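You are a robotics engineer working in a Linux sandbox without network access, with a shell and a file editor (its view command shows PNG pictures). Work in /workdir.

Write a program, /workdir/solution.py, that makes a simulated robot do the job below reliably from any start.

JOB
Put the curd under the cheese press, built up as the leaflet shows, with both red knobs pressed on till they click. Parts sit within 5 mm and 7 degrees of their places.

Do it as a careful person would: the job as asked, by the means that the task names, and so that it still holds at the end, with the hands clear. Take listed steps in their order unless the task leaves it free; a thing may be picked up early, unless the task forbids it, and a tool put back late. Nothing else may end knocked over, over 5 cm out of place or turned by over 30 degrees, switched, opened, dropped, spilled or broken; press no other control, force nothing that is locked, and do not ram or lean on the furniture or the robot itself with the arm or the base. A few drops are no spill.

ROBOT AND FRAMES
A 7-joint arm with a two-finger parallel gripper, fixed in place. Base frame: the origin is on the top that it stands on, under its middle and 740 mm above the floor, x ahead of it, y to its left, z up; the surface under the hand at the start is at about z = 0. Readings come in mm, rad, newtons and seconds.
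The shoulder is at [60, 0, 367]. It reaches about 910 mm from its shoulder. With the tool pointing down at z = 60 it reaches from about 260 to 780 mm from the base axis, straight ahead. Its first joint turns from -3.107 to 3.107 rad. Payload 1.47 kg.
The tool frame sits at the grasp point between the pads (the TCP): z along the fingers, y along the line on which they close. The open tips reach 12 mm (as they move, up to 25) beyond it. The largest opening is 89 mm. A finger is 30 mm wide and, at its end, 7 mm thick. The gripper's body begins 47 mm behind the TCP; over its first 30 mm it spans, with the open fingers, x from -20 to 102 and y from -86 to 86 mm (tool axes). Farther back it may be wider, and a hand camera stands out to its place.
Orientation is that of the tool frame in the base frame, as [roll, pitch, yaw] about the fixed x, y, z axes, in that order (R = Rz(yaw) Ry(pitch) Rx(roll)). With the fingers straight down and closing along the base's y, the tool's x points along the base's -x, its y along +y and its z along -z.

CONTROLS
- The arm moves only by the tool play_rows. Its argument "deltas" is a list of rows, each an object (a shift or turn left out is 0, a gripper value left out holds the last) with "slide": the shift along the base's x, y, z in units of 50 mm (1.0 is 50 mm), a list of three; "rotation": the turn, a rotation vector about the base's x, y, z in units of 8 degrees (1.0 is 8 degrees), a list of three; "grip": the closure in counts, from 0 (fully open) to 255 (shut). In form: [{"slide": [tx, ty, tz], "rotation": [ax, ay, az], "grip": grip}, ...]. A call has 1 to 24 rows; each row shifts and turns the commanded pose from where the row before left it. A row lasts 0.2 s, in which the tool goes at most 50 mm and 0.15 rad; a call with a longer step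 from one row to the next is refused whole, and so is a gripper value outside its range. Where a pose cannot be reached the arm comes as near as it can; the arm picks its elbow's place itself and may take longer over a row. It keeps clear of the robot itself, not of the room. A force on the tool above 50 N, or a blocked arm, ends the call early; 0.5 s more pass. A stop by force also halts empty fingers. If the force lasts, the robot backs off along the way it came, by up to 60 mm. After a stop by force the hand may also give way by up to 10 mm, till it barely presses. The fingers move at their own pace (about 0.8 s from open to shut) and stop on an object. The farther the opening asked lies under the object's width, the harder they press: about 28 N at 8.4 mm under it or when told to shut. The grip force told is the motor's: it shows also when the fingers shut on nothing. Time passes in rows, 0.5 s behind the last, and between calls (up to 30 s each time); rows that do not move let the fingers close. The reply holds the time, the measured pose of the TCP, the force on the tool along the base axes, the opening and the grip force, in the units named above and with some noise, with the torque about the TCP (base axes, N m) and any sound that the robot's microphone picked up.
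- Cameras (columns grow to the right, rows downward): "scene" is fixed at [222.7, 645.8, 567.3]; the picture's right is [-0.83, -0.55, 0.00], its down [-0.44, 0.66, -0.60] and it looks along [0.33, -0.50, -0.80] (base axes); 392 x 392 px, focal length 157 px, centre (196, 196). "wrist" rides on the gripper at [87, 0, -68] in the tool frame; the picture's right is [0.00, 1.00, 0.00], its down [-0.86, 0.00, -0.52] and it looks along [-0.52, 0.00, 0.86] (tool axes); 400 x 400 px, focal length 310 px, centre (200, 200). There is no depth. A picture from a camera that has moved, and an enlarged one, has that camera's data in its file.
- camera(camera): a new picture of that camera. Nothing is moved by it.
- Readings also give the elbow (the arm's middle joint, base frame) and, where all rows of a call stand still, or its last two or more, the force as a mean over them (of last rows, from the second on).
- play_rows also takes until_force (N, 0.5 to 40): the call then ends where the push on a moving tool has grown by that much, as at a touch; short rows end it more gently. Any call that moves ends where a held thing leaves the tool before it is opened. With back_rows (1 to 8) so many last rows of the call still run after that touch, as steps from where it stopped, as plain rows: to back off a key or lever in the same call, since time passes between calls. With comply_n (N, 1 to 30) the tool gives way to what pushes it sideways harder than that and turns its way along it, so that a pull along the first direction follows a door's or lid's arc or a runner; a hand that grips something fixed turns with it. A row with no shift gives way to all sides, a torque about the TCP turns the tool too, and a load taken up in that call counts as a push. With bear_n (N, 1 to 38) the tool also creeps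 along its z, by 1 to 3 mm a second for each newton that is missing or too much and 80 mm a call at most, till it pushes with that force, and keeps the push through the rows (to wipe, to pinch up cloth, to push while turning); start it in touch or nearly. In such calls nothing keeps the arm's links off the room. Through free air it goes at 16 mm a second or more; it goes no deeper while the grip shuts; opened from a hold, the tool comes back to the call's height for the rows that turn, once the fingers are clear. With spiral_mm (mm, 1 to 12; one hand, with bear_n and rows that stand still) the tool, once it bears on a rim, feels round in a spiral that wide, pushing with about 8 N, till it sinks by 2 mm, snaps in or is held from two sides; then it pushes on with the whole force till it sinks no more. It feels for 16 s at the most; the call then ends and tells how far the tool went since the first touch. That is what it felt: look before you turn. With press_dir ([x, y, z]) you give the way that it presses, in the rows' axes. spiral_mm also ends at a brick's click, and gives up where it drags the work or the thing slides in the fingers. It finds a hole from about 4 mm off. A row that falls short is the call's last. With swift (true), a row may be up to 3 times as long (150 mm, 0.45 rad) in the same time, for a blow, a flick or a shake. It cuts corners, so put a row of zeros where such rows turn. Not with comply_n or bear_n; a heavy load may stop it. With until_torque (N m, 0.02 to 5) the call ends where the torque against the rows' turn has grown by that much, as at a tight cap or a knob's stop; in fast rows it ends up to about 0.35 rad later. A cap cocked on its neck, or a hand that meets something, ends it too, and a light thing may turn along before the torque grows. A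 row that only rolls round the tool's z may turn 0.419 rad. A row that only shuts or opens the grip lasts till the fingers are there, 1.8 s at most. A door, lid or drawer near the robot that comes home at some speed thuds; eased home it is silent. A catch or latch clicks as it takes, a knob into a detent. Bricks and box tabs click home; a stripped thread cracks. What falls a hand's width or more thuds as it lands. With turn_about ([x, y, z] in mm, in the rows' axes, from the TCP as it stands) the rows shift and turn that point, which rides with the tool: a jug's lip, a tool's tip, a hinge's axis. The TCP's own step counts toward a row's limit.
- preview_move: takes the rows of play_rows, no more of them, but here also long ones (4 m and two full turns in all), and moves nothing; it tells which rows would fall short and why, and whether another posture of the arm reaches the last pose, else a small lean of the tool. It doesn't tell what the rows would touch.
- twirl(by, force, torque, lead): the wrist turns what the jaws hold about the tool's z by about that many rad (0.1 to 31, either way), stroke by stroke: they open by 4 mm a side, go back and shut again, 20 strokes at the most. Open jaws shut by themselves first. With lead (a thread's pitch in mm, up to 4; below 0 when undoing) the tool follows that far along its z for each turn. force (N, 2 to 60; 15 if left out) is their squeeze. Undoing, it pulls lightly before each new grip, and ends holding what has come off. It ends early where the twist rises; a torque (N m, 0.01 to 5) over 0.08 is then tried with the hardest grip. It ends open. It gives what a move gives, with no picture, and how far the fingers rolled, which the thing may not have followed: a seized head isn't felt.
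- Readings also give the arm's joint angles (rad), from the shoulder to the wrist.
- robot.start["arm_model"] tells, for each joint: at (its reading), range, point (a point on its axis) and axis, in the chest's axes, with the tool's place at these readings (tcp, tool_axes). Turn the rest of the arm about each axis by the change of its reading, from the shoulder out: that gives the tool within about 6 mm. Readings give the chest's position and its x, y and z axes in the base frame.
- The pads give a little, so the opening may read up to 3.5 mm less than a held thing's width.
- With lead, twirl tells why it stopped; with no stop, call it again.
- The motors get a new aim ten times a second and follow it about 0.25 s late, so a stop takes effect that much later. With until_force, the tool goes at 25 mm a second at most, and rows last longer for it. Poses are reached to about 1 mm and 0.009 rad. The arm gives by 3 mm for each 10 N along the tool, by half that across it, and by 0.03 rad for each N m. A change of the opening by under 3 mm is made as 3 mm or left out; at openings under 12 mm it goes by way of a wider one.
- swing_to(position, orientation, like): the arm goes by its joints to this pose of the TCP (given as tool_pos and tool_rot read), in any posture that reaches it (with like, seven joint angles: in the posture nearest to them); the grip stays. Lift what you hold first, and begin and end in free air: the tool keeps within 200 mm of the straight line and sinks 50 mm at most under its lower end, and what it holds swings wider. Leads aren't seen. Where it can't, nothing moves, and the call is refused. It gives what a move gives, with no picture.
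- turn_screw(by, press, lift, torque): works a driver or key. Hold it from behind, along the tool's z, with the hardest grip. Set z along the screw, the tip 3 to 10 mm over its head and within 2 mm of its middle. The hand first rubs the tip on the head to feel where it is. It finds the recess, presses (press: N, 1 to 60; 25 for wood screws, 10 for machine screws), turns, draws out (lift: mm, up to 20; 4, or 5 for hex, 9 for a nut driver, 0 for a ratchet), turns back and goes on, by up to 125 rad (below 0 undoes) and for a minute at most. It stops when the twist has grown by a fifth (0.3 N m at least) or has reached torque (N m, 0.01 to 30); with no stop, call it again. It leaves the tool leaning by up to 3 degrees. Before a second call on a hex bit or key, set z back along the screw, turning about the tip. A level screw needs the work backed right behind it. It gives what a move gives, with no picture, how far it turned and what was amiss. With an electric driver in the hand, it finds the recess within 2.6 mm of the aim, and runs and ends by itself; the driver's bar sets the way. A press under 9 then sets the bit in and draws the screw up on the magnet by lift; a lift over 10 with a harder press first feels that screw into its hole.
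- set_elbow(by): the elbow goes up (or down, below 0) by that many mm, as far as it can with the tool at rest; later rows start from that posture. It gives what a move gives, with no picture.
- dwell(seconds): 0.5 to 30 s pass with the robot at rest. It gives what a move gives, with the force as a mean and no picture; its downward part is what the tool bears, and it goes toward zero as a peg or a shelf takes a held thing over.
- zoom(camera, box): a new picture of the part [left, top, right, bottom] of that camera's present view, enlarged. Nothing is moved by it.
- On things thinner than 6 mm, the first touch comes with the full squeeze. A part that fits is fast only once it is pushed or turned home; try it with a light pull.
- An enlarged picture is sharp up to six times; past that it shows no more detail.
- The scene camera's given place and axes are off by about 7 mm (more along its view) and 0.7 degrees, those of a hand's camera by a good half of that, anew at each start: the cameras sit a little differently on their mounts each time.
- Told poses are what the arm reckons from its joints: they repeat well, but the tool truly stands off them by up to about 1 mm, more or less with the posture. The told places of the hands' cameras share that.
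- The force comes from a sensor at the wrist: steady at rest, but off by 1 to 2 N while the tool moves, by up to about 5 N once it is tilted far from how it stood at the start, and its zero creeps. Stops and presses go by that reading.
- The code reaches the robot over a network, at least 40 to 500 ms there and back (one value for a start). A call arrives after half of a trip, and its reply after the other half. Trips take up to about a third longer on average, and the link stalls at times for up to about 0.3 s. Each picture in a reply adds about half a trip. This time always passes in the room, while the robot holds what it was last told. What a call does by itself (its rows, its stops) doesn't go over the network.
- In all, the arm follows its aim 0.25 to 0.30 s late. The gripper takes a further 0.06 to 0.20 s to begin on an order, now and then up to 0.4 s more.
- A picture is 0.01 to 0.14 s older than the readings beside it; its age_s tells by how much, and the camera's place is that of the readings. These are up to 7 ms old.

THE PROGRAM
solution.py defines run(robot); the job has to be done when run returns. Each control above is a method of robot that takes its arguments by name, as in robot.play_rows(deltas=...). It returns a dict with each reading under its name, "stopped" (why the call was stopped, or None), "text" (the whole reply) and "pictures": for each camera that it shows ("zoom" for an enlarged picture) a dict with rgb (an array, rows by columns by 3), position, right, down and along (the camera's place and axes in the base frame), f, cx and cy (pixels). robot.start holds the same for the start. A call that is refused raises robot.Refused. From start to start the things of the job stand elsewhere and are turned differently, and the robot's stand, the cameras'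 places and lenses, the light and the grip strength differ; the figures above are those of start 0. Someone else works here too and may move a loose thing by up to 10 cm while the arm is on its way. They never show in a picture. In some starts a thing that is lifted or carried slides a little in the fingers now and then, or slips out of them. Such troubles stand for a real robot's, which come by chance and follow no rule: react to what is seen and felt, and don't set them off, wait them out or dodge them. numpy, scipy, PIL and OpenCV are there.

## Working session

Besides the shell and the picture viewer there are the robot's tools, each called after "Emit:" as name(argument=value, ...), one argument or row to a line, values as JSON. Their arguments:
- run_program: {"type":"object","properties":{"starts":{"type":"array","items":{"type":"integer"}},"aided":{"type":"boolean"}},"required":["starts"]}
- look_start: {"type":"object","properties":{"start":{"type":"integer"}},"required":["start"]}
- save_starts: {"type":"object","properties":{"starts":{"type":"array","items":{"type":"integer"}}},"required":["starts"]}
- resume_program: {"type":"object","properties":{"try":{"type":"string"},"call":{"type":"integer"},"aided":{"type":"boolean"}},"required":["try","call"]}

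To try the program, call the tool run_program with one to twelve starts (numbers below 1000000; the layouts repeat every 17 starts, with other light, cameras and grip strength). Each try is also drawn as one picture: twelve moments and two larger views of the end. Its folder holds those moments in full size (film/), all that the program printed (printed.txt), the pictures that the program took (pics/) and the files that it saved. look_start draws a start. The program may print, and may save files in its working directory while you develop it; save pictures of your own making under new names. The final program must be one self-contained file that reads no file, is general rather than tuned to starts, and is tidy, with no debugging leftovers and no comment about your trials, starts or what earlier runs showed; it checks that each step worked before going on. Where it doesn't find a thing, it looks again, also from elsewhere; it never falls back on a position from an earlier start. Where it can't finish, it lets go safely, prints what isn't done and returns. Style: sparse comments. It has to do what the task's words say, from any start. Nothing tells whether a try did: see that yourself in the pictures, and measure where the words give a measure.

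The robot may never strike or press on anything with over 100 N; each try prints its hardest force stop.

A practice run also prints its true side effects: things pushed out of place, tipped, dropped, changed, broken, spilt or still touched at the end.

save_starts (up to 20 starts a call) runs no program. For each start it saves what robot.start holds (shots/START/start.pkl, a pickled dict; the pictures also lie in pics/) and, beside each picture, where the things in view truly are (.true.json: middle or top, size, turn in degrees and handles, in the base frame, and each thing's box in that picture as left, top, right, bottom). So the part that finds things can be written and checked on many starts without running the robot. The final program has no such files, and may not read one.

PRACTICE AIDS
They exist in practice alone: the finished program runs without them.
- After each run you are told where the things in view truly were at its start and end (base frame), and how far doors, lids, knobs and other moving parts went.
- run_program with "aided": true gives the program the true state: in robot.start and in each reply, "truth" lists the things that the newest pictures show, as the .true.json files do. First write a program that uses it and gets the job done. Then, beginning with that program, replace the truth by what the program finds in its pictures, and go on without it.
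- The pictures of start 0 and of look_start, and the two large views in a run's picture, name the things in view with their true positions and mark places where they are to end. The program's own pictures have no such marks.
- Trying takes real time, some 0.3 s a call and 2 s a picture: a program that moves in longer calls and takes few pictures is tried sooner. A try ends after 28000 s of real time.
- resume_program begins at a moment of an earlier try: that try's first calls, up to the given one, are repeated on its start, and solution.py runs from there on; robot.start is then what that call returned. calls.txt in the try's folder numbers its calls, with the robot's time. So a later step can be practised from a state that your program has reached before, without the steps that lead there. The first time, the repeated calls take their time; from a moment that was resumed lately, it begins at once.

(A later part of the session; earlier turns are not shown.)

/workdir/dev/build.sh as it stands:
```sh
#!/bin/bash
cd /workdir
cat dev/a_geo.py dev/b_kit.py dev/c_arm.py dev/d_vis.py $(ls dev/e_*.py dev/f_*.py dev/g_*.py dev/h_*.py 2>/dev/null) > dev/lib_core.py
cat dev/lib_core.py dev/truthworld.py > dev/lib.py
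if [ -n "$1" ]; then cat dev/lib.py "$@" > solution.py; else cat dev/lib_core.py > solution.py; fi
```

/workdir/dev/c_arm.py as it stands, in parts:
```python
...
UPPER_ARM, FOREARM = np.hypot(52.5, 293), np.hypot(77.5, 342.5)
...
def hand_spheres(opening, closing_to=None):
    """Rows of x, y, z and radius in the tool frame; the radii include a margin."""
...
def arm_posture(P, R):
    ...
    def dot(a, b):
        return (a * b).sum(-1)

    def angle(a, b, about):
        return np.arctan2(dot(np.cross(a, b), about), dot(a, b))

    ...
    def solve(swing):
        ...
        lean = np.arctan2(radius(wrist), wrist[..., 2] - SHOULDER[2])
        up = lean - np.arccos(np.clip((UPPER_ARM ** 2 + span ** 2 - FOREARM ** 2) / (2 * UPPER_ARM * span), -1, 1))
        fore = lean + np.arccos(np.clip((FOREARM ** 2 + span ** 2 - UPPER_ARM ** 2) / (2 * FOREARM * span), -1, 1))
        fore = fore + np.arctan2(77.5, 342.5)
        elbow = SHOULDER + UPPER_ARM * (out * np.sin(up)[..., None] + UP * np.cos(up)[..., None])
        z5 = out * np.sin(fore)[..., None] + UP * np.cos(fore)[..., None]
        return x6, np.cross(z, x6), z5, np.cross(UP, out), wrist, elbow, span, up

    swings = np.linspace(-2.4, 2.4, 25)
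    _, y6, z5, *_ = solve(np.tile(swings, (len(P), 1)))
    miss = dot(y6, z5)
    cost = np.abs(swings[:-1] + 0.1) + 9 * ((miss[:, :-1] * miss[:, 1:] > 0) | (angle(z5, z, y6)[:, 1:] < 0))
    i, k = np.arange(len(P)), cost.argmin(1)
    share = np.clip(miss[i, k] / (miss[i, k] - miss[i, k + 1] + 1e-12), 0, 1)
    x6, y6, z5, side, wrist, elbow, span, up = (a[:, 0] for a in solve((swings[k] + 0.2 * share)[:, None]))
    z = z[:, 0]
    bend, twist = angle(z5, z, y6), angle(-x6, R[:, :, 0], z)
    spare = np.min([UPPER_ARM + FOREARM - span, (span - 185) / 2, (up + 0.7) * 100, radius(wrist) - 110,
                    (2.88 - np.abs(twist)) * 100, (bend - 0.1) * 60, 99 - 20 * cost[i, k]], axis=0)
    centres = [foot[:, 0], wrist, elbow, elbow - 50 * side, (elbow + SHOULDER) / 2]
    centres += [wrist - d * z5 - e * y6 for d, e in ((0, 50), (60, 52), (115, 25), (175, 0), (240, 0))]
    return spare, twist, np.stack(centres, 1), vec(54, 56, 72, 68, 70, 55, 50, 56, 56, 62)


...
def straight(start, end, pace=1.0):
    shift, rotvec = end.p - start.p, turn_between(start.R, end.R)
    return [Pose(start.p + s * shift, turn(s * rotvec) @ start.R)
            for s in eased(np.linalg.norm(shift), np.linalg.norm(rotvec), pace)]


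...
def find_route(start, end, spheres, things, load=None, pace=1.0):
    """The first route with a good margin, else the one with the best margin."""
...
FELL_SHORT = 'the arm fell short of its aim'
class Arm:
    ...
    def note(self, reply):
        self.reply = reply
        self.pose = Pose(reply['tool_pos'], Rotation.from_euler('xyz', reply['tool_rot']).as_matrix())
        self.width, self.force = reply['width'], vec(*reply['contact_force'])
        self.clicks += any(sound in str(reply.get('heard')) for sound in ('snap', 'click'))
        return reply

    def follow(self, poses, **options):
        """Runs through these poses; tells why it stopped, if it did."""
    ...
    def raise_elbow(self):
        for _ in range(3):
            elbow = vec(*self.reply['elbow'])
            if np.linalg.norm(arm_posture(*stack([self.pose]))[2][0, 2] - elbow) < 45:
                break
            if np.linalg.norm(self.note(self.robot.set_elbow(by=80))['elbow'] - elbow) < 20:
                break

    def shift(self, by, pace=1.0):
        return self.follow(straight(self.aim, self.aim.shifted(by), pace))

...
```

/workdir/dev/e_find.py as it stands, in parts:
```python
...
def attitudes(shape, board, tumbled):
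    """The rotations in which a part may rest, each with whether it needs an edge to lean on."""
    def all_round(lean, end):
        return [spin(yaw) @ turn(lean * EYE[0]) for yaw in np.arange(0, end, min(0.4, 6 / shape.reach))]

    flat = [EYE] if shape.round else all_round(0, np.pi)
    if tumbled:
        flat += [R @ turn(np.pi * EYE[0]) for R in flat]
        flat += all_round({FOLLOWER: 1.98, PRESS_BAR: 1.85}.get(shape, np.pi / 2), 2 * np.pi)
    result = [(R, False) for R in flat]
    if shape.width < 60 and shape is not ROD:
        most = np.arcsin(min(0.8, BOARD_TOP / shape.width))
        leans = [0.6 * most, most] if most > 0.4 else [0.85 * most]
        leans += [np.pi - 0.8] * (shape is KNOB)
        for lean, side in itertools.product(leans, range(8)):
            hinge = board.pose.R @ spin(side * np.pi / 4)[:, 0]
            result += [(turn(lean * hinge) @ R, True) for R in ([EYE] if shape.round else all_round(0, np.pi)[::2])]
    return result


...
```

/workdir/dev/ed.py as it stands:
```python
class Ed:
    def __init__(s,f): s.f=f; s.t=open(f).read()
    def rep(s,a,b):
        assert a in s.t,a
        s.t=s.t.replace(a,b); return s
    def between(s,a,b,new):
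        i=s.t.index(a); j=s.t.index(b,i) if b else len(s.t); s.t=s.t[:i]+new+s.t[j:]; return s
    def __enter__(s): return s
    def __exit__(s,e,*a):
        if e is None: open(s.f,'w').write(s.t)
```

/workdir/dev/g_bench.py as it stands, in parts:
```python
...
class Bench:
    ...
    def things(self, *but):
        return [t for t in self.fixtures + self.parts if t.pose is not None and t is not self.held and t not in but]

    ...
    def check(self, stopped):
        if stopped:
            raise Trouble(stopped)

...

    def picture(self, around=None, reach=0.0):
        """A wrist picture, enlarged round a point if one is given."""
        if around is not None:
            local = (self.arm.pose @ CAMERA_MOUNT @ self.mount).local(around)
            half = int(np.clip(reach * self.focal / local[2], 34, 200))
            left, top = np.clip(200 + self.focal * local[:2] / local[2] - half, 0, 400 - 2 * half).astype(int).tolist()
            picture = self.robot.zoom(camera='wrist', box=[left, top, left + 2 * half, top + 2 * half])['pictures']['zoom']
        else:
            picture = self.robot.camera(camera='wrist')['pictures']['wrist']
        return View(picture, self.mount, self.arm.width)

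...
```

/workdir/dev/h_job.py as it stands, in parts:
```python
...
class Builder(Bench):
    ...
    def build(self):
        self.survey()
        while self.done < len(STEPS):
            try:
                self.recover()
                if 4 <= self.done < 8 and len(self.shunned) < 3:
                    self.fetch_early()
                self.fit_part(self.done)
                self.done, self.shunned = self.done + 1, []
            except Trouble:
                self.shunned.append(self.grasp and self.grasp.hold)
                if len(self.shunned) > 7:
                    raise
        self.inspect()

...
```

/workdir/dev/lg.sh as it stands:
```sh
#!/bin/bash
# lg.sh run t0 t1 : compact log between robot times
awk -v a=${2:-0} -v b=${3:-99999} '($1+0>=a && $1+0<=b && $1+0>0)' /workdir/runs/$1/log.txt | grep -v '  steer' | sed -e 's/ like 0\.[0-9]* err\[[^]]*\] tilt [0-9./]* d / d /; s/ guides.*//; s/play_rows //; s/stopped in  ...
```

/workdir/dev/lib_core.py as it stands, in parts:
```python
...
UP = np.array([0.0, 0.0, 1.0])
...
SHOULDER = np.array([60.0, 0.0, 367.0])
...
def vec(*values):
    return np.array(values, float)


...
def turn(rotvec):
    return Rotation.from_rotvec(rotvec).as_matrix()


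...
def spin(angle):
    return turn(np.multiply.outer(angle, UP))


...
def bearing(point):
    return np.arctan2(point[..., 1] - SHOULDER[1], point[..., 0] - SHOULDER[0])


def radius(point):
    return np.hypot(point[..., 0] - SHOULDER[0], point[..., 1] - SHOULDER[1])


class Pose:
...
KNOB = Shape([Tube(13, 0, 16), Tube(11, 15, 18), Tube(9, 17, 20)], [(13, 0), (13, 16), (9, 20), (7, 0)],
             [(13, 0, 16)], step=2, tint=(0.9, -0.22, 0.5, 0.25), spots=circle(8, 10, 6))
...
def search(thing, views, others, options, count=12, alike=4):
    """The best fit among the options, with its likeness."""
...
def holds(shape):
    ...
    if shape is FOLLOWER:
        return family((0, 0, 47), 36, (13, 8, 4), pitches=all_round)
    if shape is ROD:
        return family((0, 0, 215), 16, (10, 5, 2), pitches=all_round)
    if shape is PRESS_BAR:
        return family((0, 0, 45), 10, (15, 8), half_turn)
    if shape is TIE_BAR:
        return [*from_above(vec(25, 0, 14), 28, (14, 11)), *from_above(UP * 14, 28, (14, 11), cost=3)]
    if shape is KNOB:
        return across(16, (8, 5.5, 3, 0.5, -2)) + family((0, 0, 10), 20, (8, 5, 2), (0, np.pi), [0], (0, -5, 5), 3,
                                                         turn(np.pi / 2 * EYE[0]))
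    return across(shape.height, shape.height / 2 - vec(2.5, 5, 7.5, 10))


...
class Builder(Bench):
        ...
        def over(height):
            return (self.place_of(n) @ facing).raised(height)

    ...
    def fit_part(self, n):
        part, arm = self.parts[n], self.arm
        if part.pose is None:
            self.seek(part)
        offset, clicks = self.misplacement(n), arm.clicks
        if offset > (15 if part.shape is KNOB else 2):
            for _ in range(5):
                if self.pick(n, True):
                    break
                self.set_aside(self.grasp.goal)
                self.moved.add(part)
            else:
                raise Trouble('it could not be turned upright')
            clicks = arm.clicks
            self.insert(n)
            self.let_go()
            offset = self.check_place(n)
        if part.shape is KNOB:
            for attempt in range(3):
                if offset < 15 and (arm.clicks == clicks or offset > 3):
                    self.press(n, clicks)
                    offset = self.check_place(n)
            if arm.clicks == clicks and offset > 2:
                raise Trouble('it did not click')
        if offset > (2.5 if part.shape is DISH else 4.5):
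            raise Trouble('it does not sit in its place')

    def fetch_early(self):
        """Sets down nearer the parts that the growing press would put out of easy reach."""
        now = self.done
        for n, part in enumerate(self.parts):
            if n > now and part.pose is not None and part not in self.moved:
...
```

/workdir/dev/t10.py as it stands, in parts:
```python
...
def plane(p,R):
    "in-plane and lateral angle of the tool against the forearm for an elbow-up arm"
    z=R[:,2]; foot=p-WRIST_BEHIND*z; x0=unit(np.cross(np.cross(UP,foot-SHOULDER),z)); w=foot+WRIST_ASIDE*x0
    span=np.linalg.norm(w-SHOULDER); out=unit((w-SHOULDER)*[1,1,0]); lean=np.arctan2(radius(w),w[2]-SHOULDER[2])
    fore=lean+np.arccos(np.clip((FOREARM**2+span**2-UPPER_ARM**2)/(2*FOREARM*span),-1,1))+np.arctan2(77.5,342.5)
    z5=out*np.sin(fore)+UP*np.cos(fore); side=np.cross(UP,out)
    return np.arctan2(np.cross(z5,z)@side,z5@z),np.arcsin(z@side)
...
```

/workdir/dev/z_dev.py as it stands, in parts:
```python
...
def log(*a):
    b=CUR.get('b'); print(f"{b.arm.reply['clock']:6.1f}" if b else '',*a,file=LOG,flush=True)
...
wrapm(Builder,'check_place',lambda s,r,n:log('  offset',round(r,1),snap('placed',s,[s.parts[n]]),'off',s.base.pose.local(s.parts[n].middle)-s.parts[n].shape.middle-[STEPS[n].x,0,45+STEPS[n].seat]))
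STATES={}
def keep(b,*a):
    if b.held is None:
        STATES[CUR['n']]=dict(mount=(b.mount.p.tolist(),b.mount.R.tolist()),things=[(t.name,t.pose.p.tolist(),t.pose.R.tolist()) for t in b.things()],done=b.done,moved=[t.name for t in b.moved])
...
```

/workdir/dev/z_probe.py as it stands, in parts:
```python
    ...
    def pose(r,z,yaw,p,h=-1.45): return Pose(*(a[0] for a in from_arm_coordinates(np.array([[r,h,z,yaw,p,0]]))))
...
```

View /workdir/m.png

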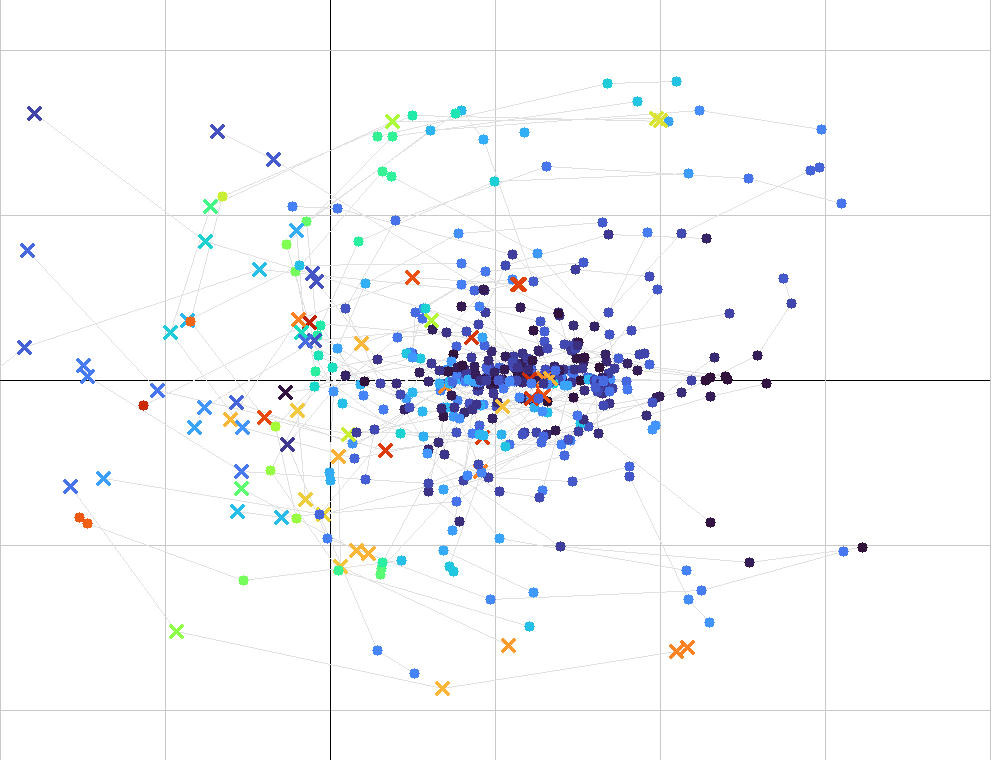

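```bash
cd /workdir/dev; cat >> t10.py <<'E'
m=9;o=[]
for st,tr in D:
    if not tr: continue
    X=np.array([[*plane(p,R),*q] for p,R,q,e in tr]); m=min(m,X[:,0].min())
    if X[-1,0]>0.3:
        if m<0.1: o.append((round(m,2),bool(X[-1,7]<0)))
        m=9
print(sorted((float(a),b) for a,b in o))
E
python t10.py; python - <<'E'
from ed import Ed
with Ed('c_arm.py') as e:
    e.between("    swings = np.linspace(-2.4, 2.4, 25)","    centres = [foot",'''    swings = np.linspace(-2.2, 2.2, 23)
    _, y6, z5, *_ = solve(np.tile(swings, (len(P), 1)))
    bends = angle(z5, z, y6)
    cost = dot(y6, z5) ** 2 + (0.15 * swings) ** 2 + np.minimum(bends, 0) ** 2
    i, k = np.arange(len(P)), cost[:, 1:-1].argmin(1) + 1
    before, here, after = cost[i, k - 1], cost[i, k], cost[i, k + 1]
    share = np.clip(0.5 * (before - after) / (before + after - 2 * here + 1e-12), -1, 1)
    x6, y6, z5, side, wrist, elbow, span, up = (a[:, 0] for a in solve((swings[k] + 0.2 * share)[:, None]))
    twist = angle(-x6, R[:, :, 0], z[:, 0])
    # Bent back past the forearm's line, the wrist may flip over.
    spare = np.min([UPPER_ARM + FOREARM - span, (span - 185) / 2, (up + 0.7) * 100, radius(wrist) - 110,
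                    (2.88 - np.abs(twist)) * 100, (bends[:, len(swings) // 2] + 0.25) * 50], axis=0)
''')
    e.rep('''    def shift(self, by, pace=1.0):''','''    def tangled(self):
        joints = self.reply['joint angles']
        return joints[5] < 0 and abs(joints[4]) > 1.5 or abs(joints[0] - bearing(self.pose.p)) > 2.2

    def untangle(self, height):
        """Rises over everything and swings the joints back into their plain posture."""
        heading = bearing(self.pose.p)
        for _ in range(4):
            rise = height - self.aim.p[2]
            if rise > 20:
                R = turn(-rise / 450 * spin(heading)[:, 1]) @ self.aim.R @ spin(-0.2 * self.reply['joint angles'][6])
                self.follow(straight(self.aim, Pose(self.aim.p + UP * rise, R), 0.7))
        place = SHOULDER * [1, 1, 0] + spin(heading) @ vec(420, 0, height + 30)
        self.note(self.robot.swing_to(position=place.tolist(), orientation=[np.pi, 0, float(heading)],
                                      like=[float(heading), 0, 0, 1.7, 0, 1.45, 0]))
        self.aim = self.pose

    def shift(self, by, pace=1.0):''')
with Ed('g_bench.py') as e:
    e.between("        for _ in range(3):\n            stopped = arm.follow(find_route","    def picture(",'''        for attempt in range(3):
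            if arm.tangled() or attempt == 2:
                arm.untangle(430 + (self.held.shape.reach / 2 if self.held else 0))
            stopped = arm.follow(find_route(arm.aim, target, hand_spheres(arm.opening), self.things(), load,
                                            0.75 if self.held else 1.0))
            if stopped not in (None, FELL_SHORT):
                break
            arm.raise_elbow()
            if not (stopped or arm.tangled()):
                break
        self.check(stopped)

''')
with Ed('e_find.py') as e:
    e.rep('''    result = [(R, False) for R in flat]
''','''    if shape is KNOB:
        flat += all_round(np.pi - 0.8, 2 * np.pi) + all_round(0.65, 2 * np.pi)
    result = [(R, False) for R in flat]
''')
    e.rep("        leans += [np.pi - 0.8] * (shape is KNOB)\n","")
with Ed('z_dev.py') as e:
    e.rep("STATES={}\n","STATES={}\nwrapm(Arm,'untangle',lambda s,r,h:log('  untangled',np.array(s.reply['joint angles'])),lambda s,h:log('  UNTANGLE',np.array(s.reply['joint angles']),s.pose.p))\n")
E
./build.sh dev/z_dev.py; python t_plan2.py 2 3 6 7 8 10 11 12 13 14 15 2>&1 | cut -c1-600
```

```text
[(-1.05, True), (-0.92, True), (-0.79, True), (-0.76, True), (-0.48, True), (-0.43, False), (-0.42, True), (-0.41, True), (-0.34, False), (-0.3, True), (-0.18, False), (-0.17, False), (-0.13, False), (-0.13, False), (-0.13, False), (-0.11, False), (-0.1, False), (-0.1, False), (-0.09, False), (-0.07, False), (-0.03, False), (-0.03, False), (-0.0, False), (0.02, False), (0.02, True), (0.05, False)]
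2 |p1 direct c20 p-30 a10 20s
3 |@12 p12 t90>90 c18 w26 a8 hand-23>-23 at[-345. -186.] 2s |@12 p12 t90>15 c18 w26 a0 hand-37>38 at[-352. -185.] 7s 41s
6 [[ 7.  7. 14.] 14] |@4 p7 t0>180 c14 w58 a0 hand15>15 at[-339.   23.] 1s |@12 p12 t134>107 c14 w26 a0 hand-8>-35 at[-341.  -29.] 3s |@12 p12 t90>15 c23 w26 a-8 hand-15>60 at[-358.  -90.] 5s 41s
7 |@7 p7 t19>0 c27 w58 a-8 hand35>53 at[-339. -169.] 3s 49s
8 |p6 direct c15 p30 a0 |p7 direct c13 p15 a0 |@11 p11 t90>26 c41 w26 a-11 hand-0>64 at[-251. -103.] 2s 40s
10 |p0 direct c13 p38 a-9 |p1 direct c14 p15 a-6 |@12 p12 t90>15 c18 w26 a0 hand-38>38 at[ 344. -185.] 7s 27s
11 |@12 p12 t180>90 c23 w26 a-4 hand-30>60 at[ 303. -184.] 5s |@12 p12 t90>15 c17 w26 a0 hand37>-38 at[244. -43.] 6s 44s
12 [[26. 26.] inf] |@6 p12 t0>0 c32 w26 a-11 hand30>30 at[-355. -185.] 1s [[14.] inf] |@7 p11 t0>0 c21 w26 a-4 hand30>30 at[ -67. -185.] 2s 56s
13 |p9 direct c13 p-15 a0 |@12 p12 t180>107 c22 w26 a0 hand-15>58 at[-345. -184.] 5s |@12 p12 t90>15 c18 w26 a0 hand-37>38 at[-358. -185.] 7s 41s
14 [[ 6.  6. 11. 11.] 12] |@4 p11 t0>0 c10 w26 a0 hand0>0 at[-355. -185.] 0s |@12 p12 t38>15 c30 w26 a-11 hand39>60 at[-357. -186.] 2s 43s
15 |p9 direct c15 p-30 a4 |@11 p11 t90>26 c36 w26 a-4 hand7>72 at[-323. -173.] 2s |@12 p12 t180>90 c28 w26 a-4 hand-30>60 at[-245. -174.] 3s |@12 p12 t90>15 c18 w26 a0 hand-37>38 at[-232. -173.] 6s 39s
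```

```bash
cd /workdir/dev; python - <<'E'
from ed import Ed
with Ed('h_job.py') as e:
    e.rep('''            except Trouble:
                self.shunned''','''            except (Trouble, self.robot.Refused):
                self.shunned''')
E
./build.sh dev/z_dev.py; ./lg.sh 017_start11 60 200 200 | head -30; for s in 2 7 8 11 15 6; do grep -c "left the tool" ../runs/017_start$s/log.txt; grep "held True" ../runs/017_start$s/log.txt | python3 -c "
import sys,re,numpy as np
for l in sys.stdin:
    m=re.search(r' d \[([^]]*)\] \[([^]]*)\]',l); d=np.array(m.group(1).split(),float); r=np.array(m.group(2).split(),float); e=re.search(r'like ([0-9.]+) err\[([^]]*)\]',l)
    if np.linalg.norm(d)>2.5 or np.linalg.norm(r)>3 or (e and (float(e.group(1))<0.45 or np.linalg.norm(np.array(e.group(2).split(),float))>3)): print('  $s',l[:110].strip(),d,r)
"; done
```

```text
 88.2 confirm True pic0 like 0.70 err[-0.2 -0.6 -0.3] tilt 10.9/13
 99.1 confirm True pic1 like 0.82 err[0.5 -1.3 -0.5] tilt 180.0/180
 99.1 survey mount [1.3 -4.2 -0.2] [] [('whey dish', [-356.0, 112.0, 24.0], 11), ('first knob', [161.0, -58.0, 27.0], 0), ('second knob', [428.0, -99.0, 12.0], 180)]
 99.1 PICK whey dish #32
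 111.8 confirm True pic2 like 0.66 err[-0.1 -0.5 0.2] tilt 12.2/13
 123.8 TROUBLE #43 the fingers missed it ['fit_part', 'g', 'g', 'pick']
 123.8 PICK whey dish #43
 129.4 confirm False pic3 like 0.02 err[39.9 37.5 12.2] tilt 12.2/0
 129.4 SEEK whey dish
 137.1 confirm True pic4 like 0.62 err[-0.1 -1.1 0.2] tilt 0.0/0
 137.1 found whey dish [651.9 -271.1 10.2]
 145.6 confirm True pic5 like 0.72 err[0.4 -0.4 1. ] tilt 0.0/0
 156.2 picked #60 direct=True cost 7 pitch 7 aside -1 width 4.8 force [-0.3 -0.3 -1.8]
 165.4 held True pic6 like 0.51 err[-2.7 -2.4 -5.1] tilt 1.8/1 d [-1. -0. 7.8] [-0.1 -1.8 -0. ]
 167.0 held True pic7 like 0.53 err[-2. -2.1 -5.2] tilt 0.4/2 d [-0. 0. -0.] [-0.1 -0.1 -0. ]
 174.6 inserted [-0.6 0.1 -5.1] [-0.6 -2.4 0.7]
 177.6 offset 5.3 pic8 like 0.61 err[-2.7 -0.1 -4.8] tilt 0.3/0 off [2. -0.5 -4.9]
 177.6 TROUBLE #73 it does not sit in its place ['<module>', 'run', 'build', 'fit_part']
 177.6 PICK whey dish #73
 182.4 confirm True pic9 like 0.54 err[0.3 0.2 0.1] tilt 0.0/0
 187.5 confirm True pic10 like 0.56 err[0.6 0.4 0.2] tilt 0.0/0
 197.9 picked #84 direct=True cost 8 pitch -22 aside 5 width 2.5 force [0. 0.3 -2.1]
 198.9 held True pic11 like 0.29 err[-0.5 0.3 3.1] tilt 0.3/5 d [0.4 -0. 0.9] [-0.3 0.5 0.1]
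0
  2 150.9   held True pic7 like 0.71 err[-1.   0.6 -1.8] tilt 0.6/1 like 0.26 err[-0.5  0.1  0.6] tilt 0.1/0 d [- [-0.2 -0.   0.9] [ 2.4 -0.3 -2.7]
  2 183.0   held True pic11 like 0.44 err[-0.1  0.6 -0.4] tilt 0.4/1 like 0.50 err[-0.5  1.3 -1.5] tilt 0.3/0 d [ [-0.2  0.1  1. ] [-0.3 -0.2 -0. ]
0
0
0
  11 165.4   held True pic6 like 0.51 err[-2.7 -2.4 -5.1] tilt 1.8/1 like 0.72 err[ 0.2 -1.  -0.4] tilt 0.0/0 d [- [-1.  -0.   7.8] [-0.1 -1.8 -0. ]
  11 167.0   held True pic7 like 0.53 err[-2.  -2.1 -5.2] tilt 0.4/2 like 0.85 err[ 0.3 -0.9 -0.4] tilt 0.0/0 d [- [-0.  0. -0.] [-0.1 -0.1 -0. ]
  11 198.9   held True pic11 like 0.29 err[-0.5  0.3  3.1] tilt 0.3/5 like 0.63 err[ 0.5 -0.7 -0.5] tilt 0.0/0 d [ [ 0.4 -0.   0.9] [-0.3  0.5  0.1]
  11 200.7   held True pic12 like 0.39 err[1.9 1.6 1.4] tilt 1.7/5 like 0.65 err[ 0.4 -0.7 -0.5] tilt 0.0/0 d [2.7 [2.7 0.  1.3] [-0.2  1.6  0.1]
0
0
  6 1004.9   held True pic91 like 0.38 err[ 1.6  1.8 -6.5] tilt 107.1/153 d [-10.8   0.1   2.8] [-0.5  0.4  0.1] g [-10.8   0.1   2.8] [-0.5  0.4  0.1]
```

Emit:
run_program(
  starts=[23,25,32,13,14,20],
  aided=true,
)

```text
start 23: the program ran to its end; ended at 925 s after 453 calls; force stops 0; side effects: none; picture: runs/019_start23/film.png
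truly, at the start (base frame, mm): cheese press base middle [447.0, 342.0, 42.0], turned 91.0 degrees; guide rod middle [387.0, 135.0, 143.0], turned 91.0 degrees; guide rod middle [378.0, 545.0, 143.0], turned 91.0 degrees; whey dish middle [345.0, 12.0, 22.0], turned -78.0 degrees; draining rack middle [656.0, 153.0, 27.0], turned 168.0 degrees; curd hoop middle [497.0, 160.0, 52.0], turned -5.0 degrees; press follower middle [642.0, 4.0, 44.0], turned 161.0 degrees; pressing bar middle [480.0, 677.0, 62.0], turned -179.0 degrees; large iron weight middle [554.0, 589.0, 25.0], turned 91.0 degrees; medium iron weight middle [517.0, 522.0, 23.0], turned -179.0 degrees; small iron weight middle [579.0, 371.0, 22.0], turned 43.0 degrees; top tie bar middle [634.0, 496.0, 31.0], turned 91.0 degrees; rod end knob middle [456.0, 559.0, 24.0], turned -109.0 degrees; rod end knob middle [316.0, 585.0, 13.0], turned 102.0 degrees; cheese press leaflet middle [206.0, 466.0, 133.0], turned 89.0 degrees
truly, at the end (base frame, mm): cheese press base middle [447.0, 342.0, 42.0], turned 91.0 degrees; whey dish middle [448.0, 342.0, 69.0], turned -96.0 degrees; draining rack middle [448.0, 343.0, 76.0], turned -89.0 degrees; curd hoop middle [449.0, 343.0, 114.0], turned 19.0 degrees; press follower middle [450.0, 343.0, 151.0], turned -158.0 degrees; pressing bar middle [448.0, 343.0, 219.0], turned -89.0 degrees; large iron weight middle [448.0, 342.0, 208.0], turned 8.0 degrees; medium iron weight middle [447.0, 342.0, 228.0], turned -140.0 degrees; small iron weight middle [448.0, 342.0, 245.0], turned 52.0 degrees; top tie bar middle [447.0, 342.0, 274.0], turned -88.0 degrees; rod end knob middle [449.0, 247.0, 291.0], turned 63.0 degrees; rod end knob middle [445.0, 437.0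, 291.0], turned 103.0 degrees; cheese press leaflet middle [204.0, 465.0, 133.0], turned 89.0 degrees; dairy board middle [507.0, 343.0, 17.0], turned 91.0 degrees
done 13 [(0, 'it is not seen in the fingers'), (0, 'it is not seen in the fingers')]
off 1 1 2 3 1 1 1 1 0 1 0 1 1 clicks 2

start 25: the program ran to its end; ended at 783 s after 429 calls; force stops 0; side effects: none; picture: runs/019_start25/film.png
truly, at the start (base frame, mm): cheese press base middle [448.0, 365.0, 42.0], turned 90.0 degrees; guide rod middle [382.0, 160.0, 143.0], turned 90.0 degrees; guide rod middle [385.0, 570.0, 143.0], turned 90.0 degrees; whey dish middle [466.0, 12.0, 24.0], turned 61.0 degrees; draining rack middle [629.0, -10.0, 27.0], turned -36.0 degrees; curd hoop middle [527.0, 169.0, 52.0], turned 90.0 degrees; press follower middle [645.0, 122.0, 44.0], turned 176.0 degrees; pressing bar middle [491.0, 699.0, 62.0], turned 180.0 degrees; large iron weight middle [549.0, 533.0, 25.0], turned -90.0 degrees; medium iron weight middle [463.0, 576.0, 23.0], turned 79.0 degrees; small iron weight middle [561.0, 293.0, 22.0], turned -17.0 degrees; top tie bar middle [639.0, 513.0, 31.0], turned 90.0 degrees; rod end knob middle [283.0, 608.0, 13.0], turned 117.0 degrees; rod end knob middle [394.0, 642.0, 24.0], turned -41.0 degrees; dairy board middle [508.0, 364.0, 17.0], turned 90.0 degrees; cheese press leaflet middle [182.0, 385.0, 133.0], turned 82.0 degrees
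truly, at the end (base frame, mm): cheese press base middle [448.0, 365.0, 42.0], turned 90.0 degrees; guide rod middle [448.0, 270.0, 164.0], turned 98.0 degrees; guide rod middle [449.0, 460.0, 164.0], turned 79.0 degrees; whey dish middle [448.0, 365.0, 69.0], turned 73.0 degrees; draining rack middle [449.0, 366.0, 76.0], turned 89.0 degrees; curd hoop middle [450.0, 366.0, 114.0], turned 114.0 degrees; press follower middle [450.0, 367.0, 151.0], turned -153.0 degrees; pressing bar middle [449.0, 365.0, 219.0], turned -90.0 degrees; large iron weight middle [449.0, 366.0, 208.0], turned -121.0 degrees; medium iron weight middle [449.0, 365.0, 228.0], turned -97.0 degrees; small iron weight middle [448.0, 366.0, 245.0], turned 12.0 degrees; top tie bar middle [449.0, 365.0, 274.0], turned 90.0 degrees; rod end knob middle [449.0, 460.0, 291.0], turned -156.0 degrees; rod end knob middle [448.0, 270.0, 291.0], turned -44.0 degrees; dairy board middle [508.0, 364.0, 17.0], turned 90.0 degrees; cheese press leaflet middle [182.0, 385.0, 133.0], turned 82.0 degrees
done 13 [(10, 'stopped in row 4: the held thing left th')]
off 0 1 2 3 1 1 1 1 1 1 1 1 1 clicks 2

start 32: the program ran to its end; ended at 811 s after 415 calls; force stops 0; side effects: none; picture: runs/019_start32/film.png
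truly, at the start (base frame, mm): cheese press base middle [350.0, -335.0, 42.0], turned 0.0 degrees; guide rod middle [145.0, -270.0, 143.0], turned 0.0 degrees; guide rod middle [555.0, -270.0, 143.0], turned 0.0 degrees; whey dish middle [11.0, -276.0, 24.0], turned 135.0 degrees; draining rack middle [-3.0, -530.0, 27.0], turned 149.0 degrees; curd hoop middle [305.0, -473.0, 52.0], turned 3.0 degrees; press follower middle [149.0, -545.0, 44.0], turned -175.0 degrees; pressing bar middle [685.0, -375.0, 62.0], turned 90.0 degrees; large iron weight middle [564.0, -454.0, 25.0], turned -48.0 degrees; medium iron weight middle [510.0, -317.0, 23.0], turned 178.0 degrees; small iron weight middle [601.0, -228.0, 18.0], turned -167.0 degrees; top tie bar middle [500.0, -525.0, 31.0], turned 0.0 degrees; rod end knob middle [784.0, -358.0, 10.0], turned 151.0 degrees; rod end knob middle [762.0, -304.0, 13.0], turned -79.0 degrees; cheese press leaflet middle [449.0, -84.0, 133.0], turned -3.0 degrees; dairy board middle [350.0, -395.0, 17.0], turned 0.0 degrees
truly, at the end (base frame, mm): cheese press base middle [350.0, -335.0, 42.0], turned 0.0 degrees; guide rod middle [255.0, -335.0, 164.0], turned 13.0 degrees; guide rod middle [445.0, -335.0, 164.0], turned -12.0 degrees; whey dish middle [351.0, -334.0, 69.0], turned 170.0 degrees; draining rack middle [351.0, -335.0, 76.0], turned 180.0 degrees; curd hoop middle [350.0, -335.0, 114.0], turned 18.0 degrees; press follower middle [350.0, -335.0, 151.0], turned -148.0 degrees; pressing bar middle [351.0, -336.0, 219.0], turned 180.0 degrees; large iron weight middle [351.0, -336.0, 208.0], turned -40.0 degrees; medium iron weight middle [352.0, -336.0, 228.0], turned 119.0 degrees; small iron weight middle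 [351.0, -337.0, 245.0], turned -168.0 degrees; top tie bar middle [351.0, -336.0, 274.0], turned 0.0 degrees; rod end knob middle [255.0, -335.0, 291.0], turned -151.0 degrees; rod end knob middle [446.0, -335.0, 291.0], turned 80.0 degrees; cheese press leaflet middle [449.0, -84.0, 133.0], turned -3.0 degrees; dairy board middle [350.0, -395.0, 17.0], turned 0.0 degrees
done 13 [(3, 'the fingers missed it')]
off 1 1 0 0 1 1 1 1 2 2 2 1 1 clicks 2

start 13: the program ran to its end; ended at 722 s after 409 calls; force stops 0; side effects: none; picture: runs/019_start13/film.png
truly, at the start (base frame, mm): cheese press base middle [335.0, 400.0, 42.0], turned 90.0 degrees; guide rod middle [270.0, 195.0, 143.0], turned 90.0 degrees; guide rod middle [270.0, 605.0, 143.0], turned 90.0 degrees; whey dish middle [312.0, 37.0, 24.0], turned -129.0 degrees; draining rack middle [494.0, 1.0, 25.0], turned 124.0 degrees; curd hoop middle [415.0, 205.0, 52.0], turned 90.0 degrees; press follower middle [535.0, 198.0, 44.0], turned 89.0 degrees; pressing bar middle [375.0, 735.0, 62.0], turned -180.0 degrees; large iron weight middle [349.0, 606.0, 25.0], turned 101.0 degrees; medium iron weight middle [447.0, 560.0, 23.0], turned 90.0 degrees; small iron weight middle [574.0, 341.0, 8.0], turned -109.0 degrees; top tie bar middle [525.0, 550.0, 31.0], turned 90.0 degrees; rod end knob middle [460.0, 469.0, 24.0], turned -64.0 degrees; rod end knob middle [194.0, 643.0, 10.0], turned -7.0 degrees; cheese press leaflet middle [83.0, 445.0, 133.0], turned 91.0 degrees; dairy board middle [395.0, 400.0, 17.0], turned 90.0 degrees
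truly, at the end (base frame, mm): cheese press base middle [335.0, 400.0, 42.0], turned 90.0 degrees; guide rod middle [335.0, 495.0, 164.0], turned 80.0 degrees; whey dish middle [336.0, 400.0, 69.0], turned -64.0 degrees; draining rack middle [336.0, 402.0, 76.0], turned -90.0 degrees; curd hoop middle [336.0, 402.0, 114.0], turned 116.0 degrees; press follower middle [337.0, 403.0, 151.0], turned 122.0 degrees; pressing bar middle [335.0, 401.0, 219.0], turned -90.0 degrees; large iron weight middle [336.0, 401.0, 208.0], turned 16.0 degrees; medium iron weight middle [335.0, 400.0, 228.0], turned 45.0 degrees; top tie bar middle [335.0, 401.0, 274.0], turned -90.0 degrees; rod end knob middle [335.0, 305.0, 291.0], turned -140.0 degrees; rod end knob middle [335.0, 495.0, 291.0], turned 59.0 degrees; cheese press leaflet middle [83.0, 445.0, 133.0], turned 91.0 degrees; dairy board middle [395.0, 400.0, 17.0], turned 90.0 degrees
done 13 None
off 1 2 2 4 1 1 1 1 0 1 1 1 1 clicks 2

start 14: the program ran to its end; ended at 686 s after 383 calls; force stops 0; side effects: none; picture: runs/019_start14/film.png
truly, at the start (base frame, mm): cheese press base middle [389.0, 350.0, 42.0], turned 89.0 degrees; guide rod middle [322.0, 145.0, 143.0], turned 89.0 degrees; guide rod middle [326.0, 555.0, 143.0], turned 89.0 degrees; whey dish middle [279.0, 24.0, 23.0], turned -86.0 degrees; draining rack middle [542.0, -24.0, 27.0], turned 158.0 degrees; curd hoop middle [468.0, 154.0, 52.0], turned 89.0 degrees; press follower middle [621.0, 154.0, 41.0], turned -57.0 degrees; pressing bar middle [433.0, 684.0, 62.0], turned 179.0 degrees; large iron weight middle [514.0, 567.0, 25.0], turned 35.0 degrees; medium iron weight middle [513.0, 279.0, 23.0],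 turned -90.0 degrees; small iron weight middle [509.0, 374.0, 22.0], turned -158.0 degrees; top tie bar middle [581.0, 498.0, 31.0], turned 89.0 degrees; rod end knob middle [409.0, 754.0, 16.0], turned -142.0 degrees; rod end knob middle [442.0, 499.0, 24.0], turned -81.0 degrees; cheese press leaflet middle [135.0, 369.0, 133.0], turned 83.0 degrees; dairy board middle [449.0, 349.0, 17.0], turned 89.0 degrees
truly, at the end (base frame, mm): cheese press base middle [389.0, 350.0, 42.0], turned 89.0 degrees; guide rod middle [390.0, 445.0, 164.0], turned 78.0 degrees; whey dish middle [390.0, 350.0, 69.0], turned -96.0 degrees; draining rack middle [390.0, 351.0, 76.0], turned -91.0 degrees; curd hoop middle [390.0, 351.0, 114.0], turned 115.0 degrees; press follower middle [390.0, 352.0, 151.0], turned -7.0 degrees; pressing bar middle [390.0, 350.0, 219.0], turned -91.0 degrees; large iron weight middle [390.0, 350.0, 208.0], turned 76.0 degrees; medium iron weight middle [390.0, 350.0, 228.0], turned -75.0 degrees; small iron weight middle [390.0, 351.0, 245.0], turned -90.0 degrees; top tie bar middle [389.0, 350.0, 274.0], turned -91.0 degrees; rod end knob middle [391.0, 445.0, 291.0], turned 143.0 degrees; rod end knob middle [389.0, 255.0, 291.0], turned 160.0 degrees; cheese press leaflet middle [135.0, 369.0, 133.0], turned 83.0 degrees; dairy board middle [449.0, 349.0, 17.0], turned 89.0 degrees
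done 13 None
off 1 1 2 2 1 1 1 1 1 1 0 1 1 clicks 2

start 20: the program ran to its end; ended at 1468 s after 781 calls; force stops 0; side effects: none; picture: runs/019_start20/film.png
truly, at the start (base frame, mm): cheese press base middle [335.0, 300.0, 42.0], turned 90.0 degrees; guide rod middle [270.0, 95.0, 143.0], turned 90.0 degrees; guide rod middle [270.0, 505.0, 143.0], turned 90.0 degrees; whey dish middle [279.0, -13.0, 24.0], turned 121.0 degrees; draining rack middle [496.0, -57.0, 27.0], turned -10.0 degrees; curd hoop middle [415.0, 105.0, 52.0], turned 90.0 degrees; press follower middle [530.0, 65.0, 44.0], turned 88.0 degrees; pressing bar middle [375.0, 635.0, 62.0], turned -180.0 degrees; large iron weight middle [366.0, 559.0, 25.0], turned -106.0 degrees; medium iron weight middle [455.0, 202.0, 23.0], turned -70.0 degrees; small iron weight middle [383.0, 470.0, 22.0], turned 57.0 degrees; top tie bar middle [525.0, 450.0, 31.0], turned 90.0 degrees; rod end knob middle [219.0, 570.0, 13.0], turned 91.0 degrees; rod end knob middle [450.0, 375.0, 24.0], turned -64.0 degrees; cheese press leaflet middle [122.0, 378.0, 133.0], turned 95.0 degrees
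truly, at the end (base frame, mm): cheese press base middle [335.0, 300.0, 42.0], turned 90.0 degrees; whey dish middle [335.0, 298.0, 69.0], turned 158.0 degrees; draining rack middle [335.0, 299.0, 76.0], turned 90.0 degrees; curd hoop middle [336.0, 299.0, 114.0], turned 124.0 degrees; press follower middle [336.0, 301.0, 151.0], turned 127.0 degrees; pressing bar middle [335.0, 300.0, 219.0], turned 90.0 degrees; large iron weight middle [335.0, 301.0, 208.0], turned -117.0 degrees; medium iron weight middle [335.0, 301.0, 228.0], turned -50.0 degrees; small iron weight middle [336.0, 301.0, 245.0], turned 64.0 degrees; top tie bar middle [335.0, 300.0, 274.0], turned 90.0 degrees; rod end knob middle [334.0, 395.0, 291.0], turned -157.0 degrees; rod end knob middle [335.0, 205.0, 291.0], turned -116.0 degrees; cheese press leaflet middle [122.0, 378.0, 133.0], turned 95.0 degrees; dairy board middle [395.0, 300.0, 17.0], turned 90.0 degrees
done 13 [(12, 'it was not found'), (12, 'it was not found'), (12, 'it was not found'), (12, 'it was not found'), (12, 'it was not found'), (12, 'it was not found'), (12, 'it was not found')]
off 2 1 2 2 1 1 0 1 1 1 0 1 1 clicks 2
```

```bash
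cd /workdir/dev; sed -i 's/($1+0>=a/($1+0>=a/' lg.sh; echo ==23; grep -v steer ../runs/019_start23/log.txt | sed -e 's/ guides.*//; s/play_rows //; s/  */ /g; s/\[ /[/g' | cut -c1-190 | awk '$1<215' | head -24; grep -v steer ../runs/019_start23/log.txt | sed -e 's/ guides.*//; s/play_rows //; s/  */ /g; s/\[ /[/g' | cut -c1-160 | sed -n '/PICK second knob/,$p' | head -22; echo ==20;  grep -v steer ../runs/019_start20/log.txt | sed -e 's/  */ /g' | cut -c1-140 | sed -n '1,3p;/PICK second knob/,$p' | head -24
```

```text
==23
 85.6 confirm True pic0 like 0.67 err[0.7 0.7 -0.4] tilt 13.7/13
 96.2 confirm True pic1 like 0.80 err[-0.8 0.4 -0.3] tilt 133.6/134
 96.2 survey mount [-1.2 -1.8 2.1] [] [('whey dish', [-328.0, 109.0, 24.0], 14), ('first knob', [217.0, -14.0, 26.0], 0), ('second knob', [246.0, 127.0, 15.0], 134)]
 96.2 PICK whey dish #31
 108.5 confirm True pic2 like 0.68 err[0.8 0.7 -0.3] tilt 13.9/13
 117.2 picked #39 direct=True cost 8 pitch -22 aside 5 width 3.5 force [0.1 0.4 -1.2]
 126.4 held True pic3 like 0.40 err[-0.6 1.9 13.3] tilt 6.2/11 like 0.74 err[0.2 0.1 -0.8] tilt 0.0/0 d [0.5 -0.1 -4.1] [-0.3 -6.4 0.1]
 128.7 held True pic4 like 0.34 err[-1.3 0.6 7.8] tilt 0.3/10 like 0.78 err[0.2 0.2 -0.8] tilt 0.0/0 d [-0. -0. 0.] [-0.1 0.3 0. ]
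 130.3 # 46 stopped in row 8: touch F [0.5, -0.5, 1.5] w 2.9
 134.3 held False pic5 like 0.13 err[-2.1 1.4 13.4] tilt 0.2/11 like 0.76 err[0.2 0.2 -0.8] tilt 0.0/0 d [0. 0. 0.] [0. 0. 0.]
 134.3 TROUBLE #48 it is not seen in the fingers ['fit_part', 'g', 'insert', 'line_up']
 145.0 held True pic6 like 0.38 err[-6.3 -0.6 6. ] tilt 13.1/23 d [0.1 -0. 3.6] [-0.2 -1.2 0.1]
 146.7 # 54 stopped in row 8: touch F [-0.2, 0.6, -0.3] w 2.0
 152.5 set aside at [-327.6 106.2 14. ] 14
 152.5 PICK whey dish #56
 155.6 confirm True pic7 like 0.69 err[0.2 0.5 -1.7] tilt 0.0/0
 159.9 confirm True pic8 like 0.70 err[0.5 0.2 -1.6] tilt 0.0/0
 170.2 picked #67 direct=True cost 7 pitch -7 aside 2 width 3.5 force [0.1 0.3 -1.9]
 180.5 held False pic9 like 0.09 err[-3.6 -17.1 16.6] tilt 0.6/19 like 0.61 err[0.2 0.2 -0.8] tilt 0.0/0 d [0. 0. 0.] [0. 0. 0.]
 180.5 TROUBLE #70 it is not seen in the fingers ['fit_part', 'g', 'insert', 'line_up']
 192.4 held False pic10 like 0.16 err[-21.6 -4. 13.2] tilt 0.6/17 d [0. 0. 0.] [0. 0. 0.]
 194.0 # 76 stopped in row 6: touch F [0.3, 0.6, -1.0] w 1.5
 199.8 set aside at [-325.2 98.8 14.4] 0
 199.8 PICK whey dish #78
 762.0 PICK second knob #371
 772.7 confirm True pic72 like 0.77 err[-0.6 0.1 -0.4] tilt 133.9/134
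 781.7 confirm True pic73 like 0.80 err[-0.6 0. -0.3] tilt 133.9/134
 793.5 picked #382 direct=False cost 12 pitch -128 aside 0 width 25.3 force [0.9 0.8 -0.2]
 807.1 held True pic74 like 0.73 err[0.2 0. -0.7] tilt 91.0/90 d [-0.3 -0. -0. ] [-0.1 0.8 -0.1]
 808.5 # 389 stopped in row 13: touch F [0.6, -0.2, 0.7] w 25.3
 815.3 set aside at [-305. -53.9 28.3] 90
 815.3 PICK second knob #391
 819.3 confirm True pic75 like 0.63 err[0.6 0.7 -0.7] tilt 89.9/90
 827.1 confirm True pic76 like 0.78 err[0.3 0.5 -1. ] tilt 90.6/90
 837.3 picked #400 direct=False cost 26 pitch 68 aside -8 width 25.3 force [0.4 1. -0.5]
 843.5 held True pic77 like 0.83 err[-0.5 0.1 -0.6] tilt 0.1/1 d [0.2 -0.1 -0.1] [0. 0.4 0.1]
 844.9 # 405 stopped in row 12: touch F [-0.1, 0.0, 1.1] w 25.3
 851.9 set aside at [-355. -101. 16.] 0
 851.9 PICK second knob #407
 859.0 confirm True pic78 like 0.84 err[0.4 0.7 -0.2] tilt 0.3/0
 864.8 confirm True pic79 like 0.82 err[0.3 0.6 -0.2] tilt 0.3/0
 873.7 picked #418 direct=True cost 9 pitch 0 aside 0 width 26.0 force [0.7 0.9 -0.1]
 882.1 held True pic80 like 0.68 err[-0.6 0.8 -0.2] tilt 0.1/0 like 0.67 err[0. 0.3 -0.8] tilt 0.2/0 d [0. -0.1 -0.2] [0.1 -0. -0. ]
 884.0 held True pic81 like 0.71 err[-0.7 -0. -0.6] tilt 0.3/0 like 0.64 err[-0.2 0.3 -0.8] tilt 0.2/0 d [-0. -0. -0.1] [0. -0.1 -0. ]
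 888.4 # 428 stopped in row 14: touch F [1.0, 0.2, 0.8] w 25.5
 892.3 inserted [0.2 0.6 1.9] [1. 0.2 0.8]
==20
 75.6 survey mount [ 3.6 1.1 -2.2] ['second knob'] [('first knob', [75.0, -115.0, 27.0], 0)]
 75.6 PICK whey dish #25
 84.7 confirm True pic0 like 0.65 err[-0.2 0.6 -0.1] tilt 0.0/0
1280.5 PICK second knob #683
1285.7 confirm True pic59 like 0.56 err[ 5. -0. 0.3] tilt 83.9/90
1294.9 confirm True pic60 like 0.76 err[-0.9 0.1 -0.3] tilt 89.2/90
1306.9 picked #694 direct=False cost 22 pitch -105 aside 4 width 25.2 force [ 0.5 -0.4 0.7]
1318.6 held True pic61 like 0.77 err[0. 0.9 0.1] tilt 90.2/91 d [-0.2 -0.2 -0.4] [-0. 0.3 -0.1] guides
1319.9 # 700 play_rows stopped in row 12: touch F [0.6, 0.0, 1.2] w 25.2
1326.1 set aside at [-232.8 -174.7 27.9] 90
1326.1 PICK second knob #702
1330.1 confirm True pic62 like 0.67 err[-0.2 0.9 -0.3] tilt 90.8/90
1346.0 confirm True pic63 like 0.80 err[-1. 1.3 -1. ] tilt 90.3/90
1364.7 confirm True pic64 like 0.79 err[-0.5 0.5 -1.1] tilt 90.1/90
1375.8 picked #720 direct=False cost 27 pitch 60 aside -8 width 25.2 force [-0.4 -0.4 1.3]
1382.9 held True pic65 like 0.81 err[ 0.7 -0.1 -0.2] tilt 0.5/0 d [-0.6 -0.1 0. ] [-0.1 0.3 -0.1] guides
1384.2 # 726 play_rows stopped in row 13: touch F [2.4, -0.4, 0.6] w 25.2
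1391.1 set aside at [-163. -185. 15.7] 0
1391.1 PICK second knob #728
1397.0 confirm True pic66 like 0.80 err[-1. 0.8 -0.1] tilt 0.2/0
1404.5 confirm True pic67 like 0.83 err[-0.9 1. -0.2] tilt 0.2/0
1413.0 picked #740 direct=True cost 11 pitch 7 aside 0 width 25.9 force [-0.2 -0.2 1. ]
1422.4 held True pic68 like 0.71 err[-0.6 -0.3 -0.1] tilt 0.3/0 like 0.58 err[-0.3 0.5 0.2] tilt 0.3/0 d [ 0.1 -0.1 -0.4] [-0.1 0.3 -0. ] gu
1424.1 held True pic69 like 0.72 err[-0.7 -0.2 -0. ] tilt 0.4/0 like 0.53 err[-0.4 0.6 0.2] tilt 0.3/0 d [ 0.4 -0.2 0.1] [-0.2 0.2 -0. ] gui
```

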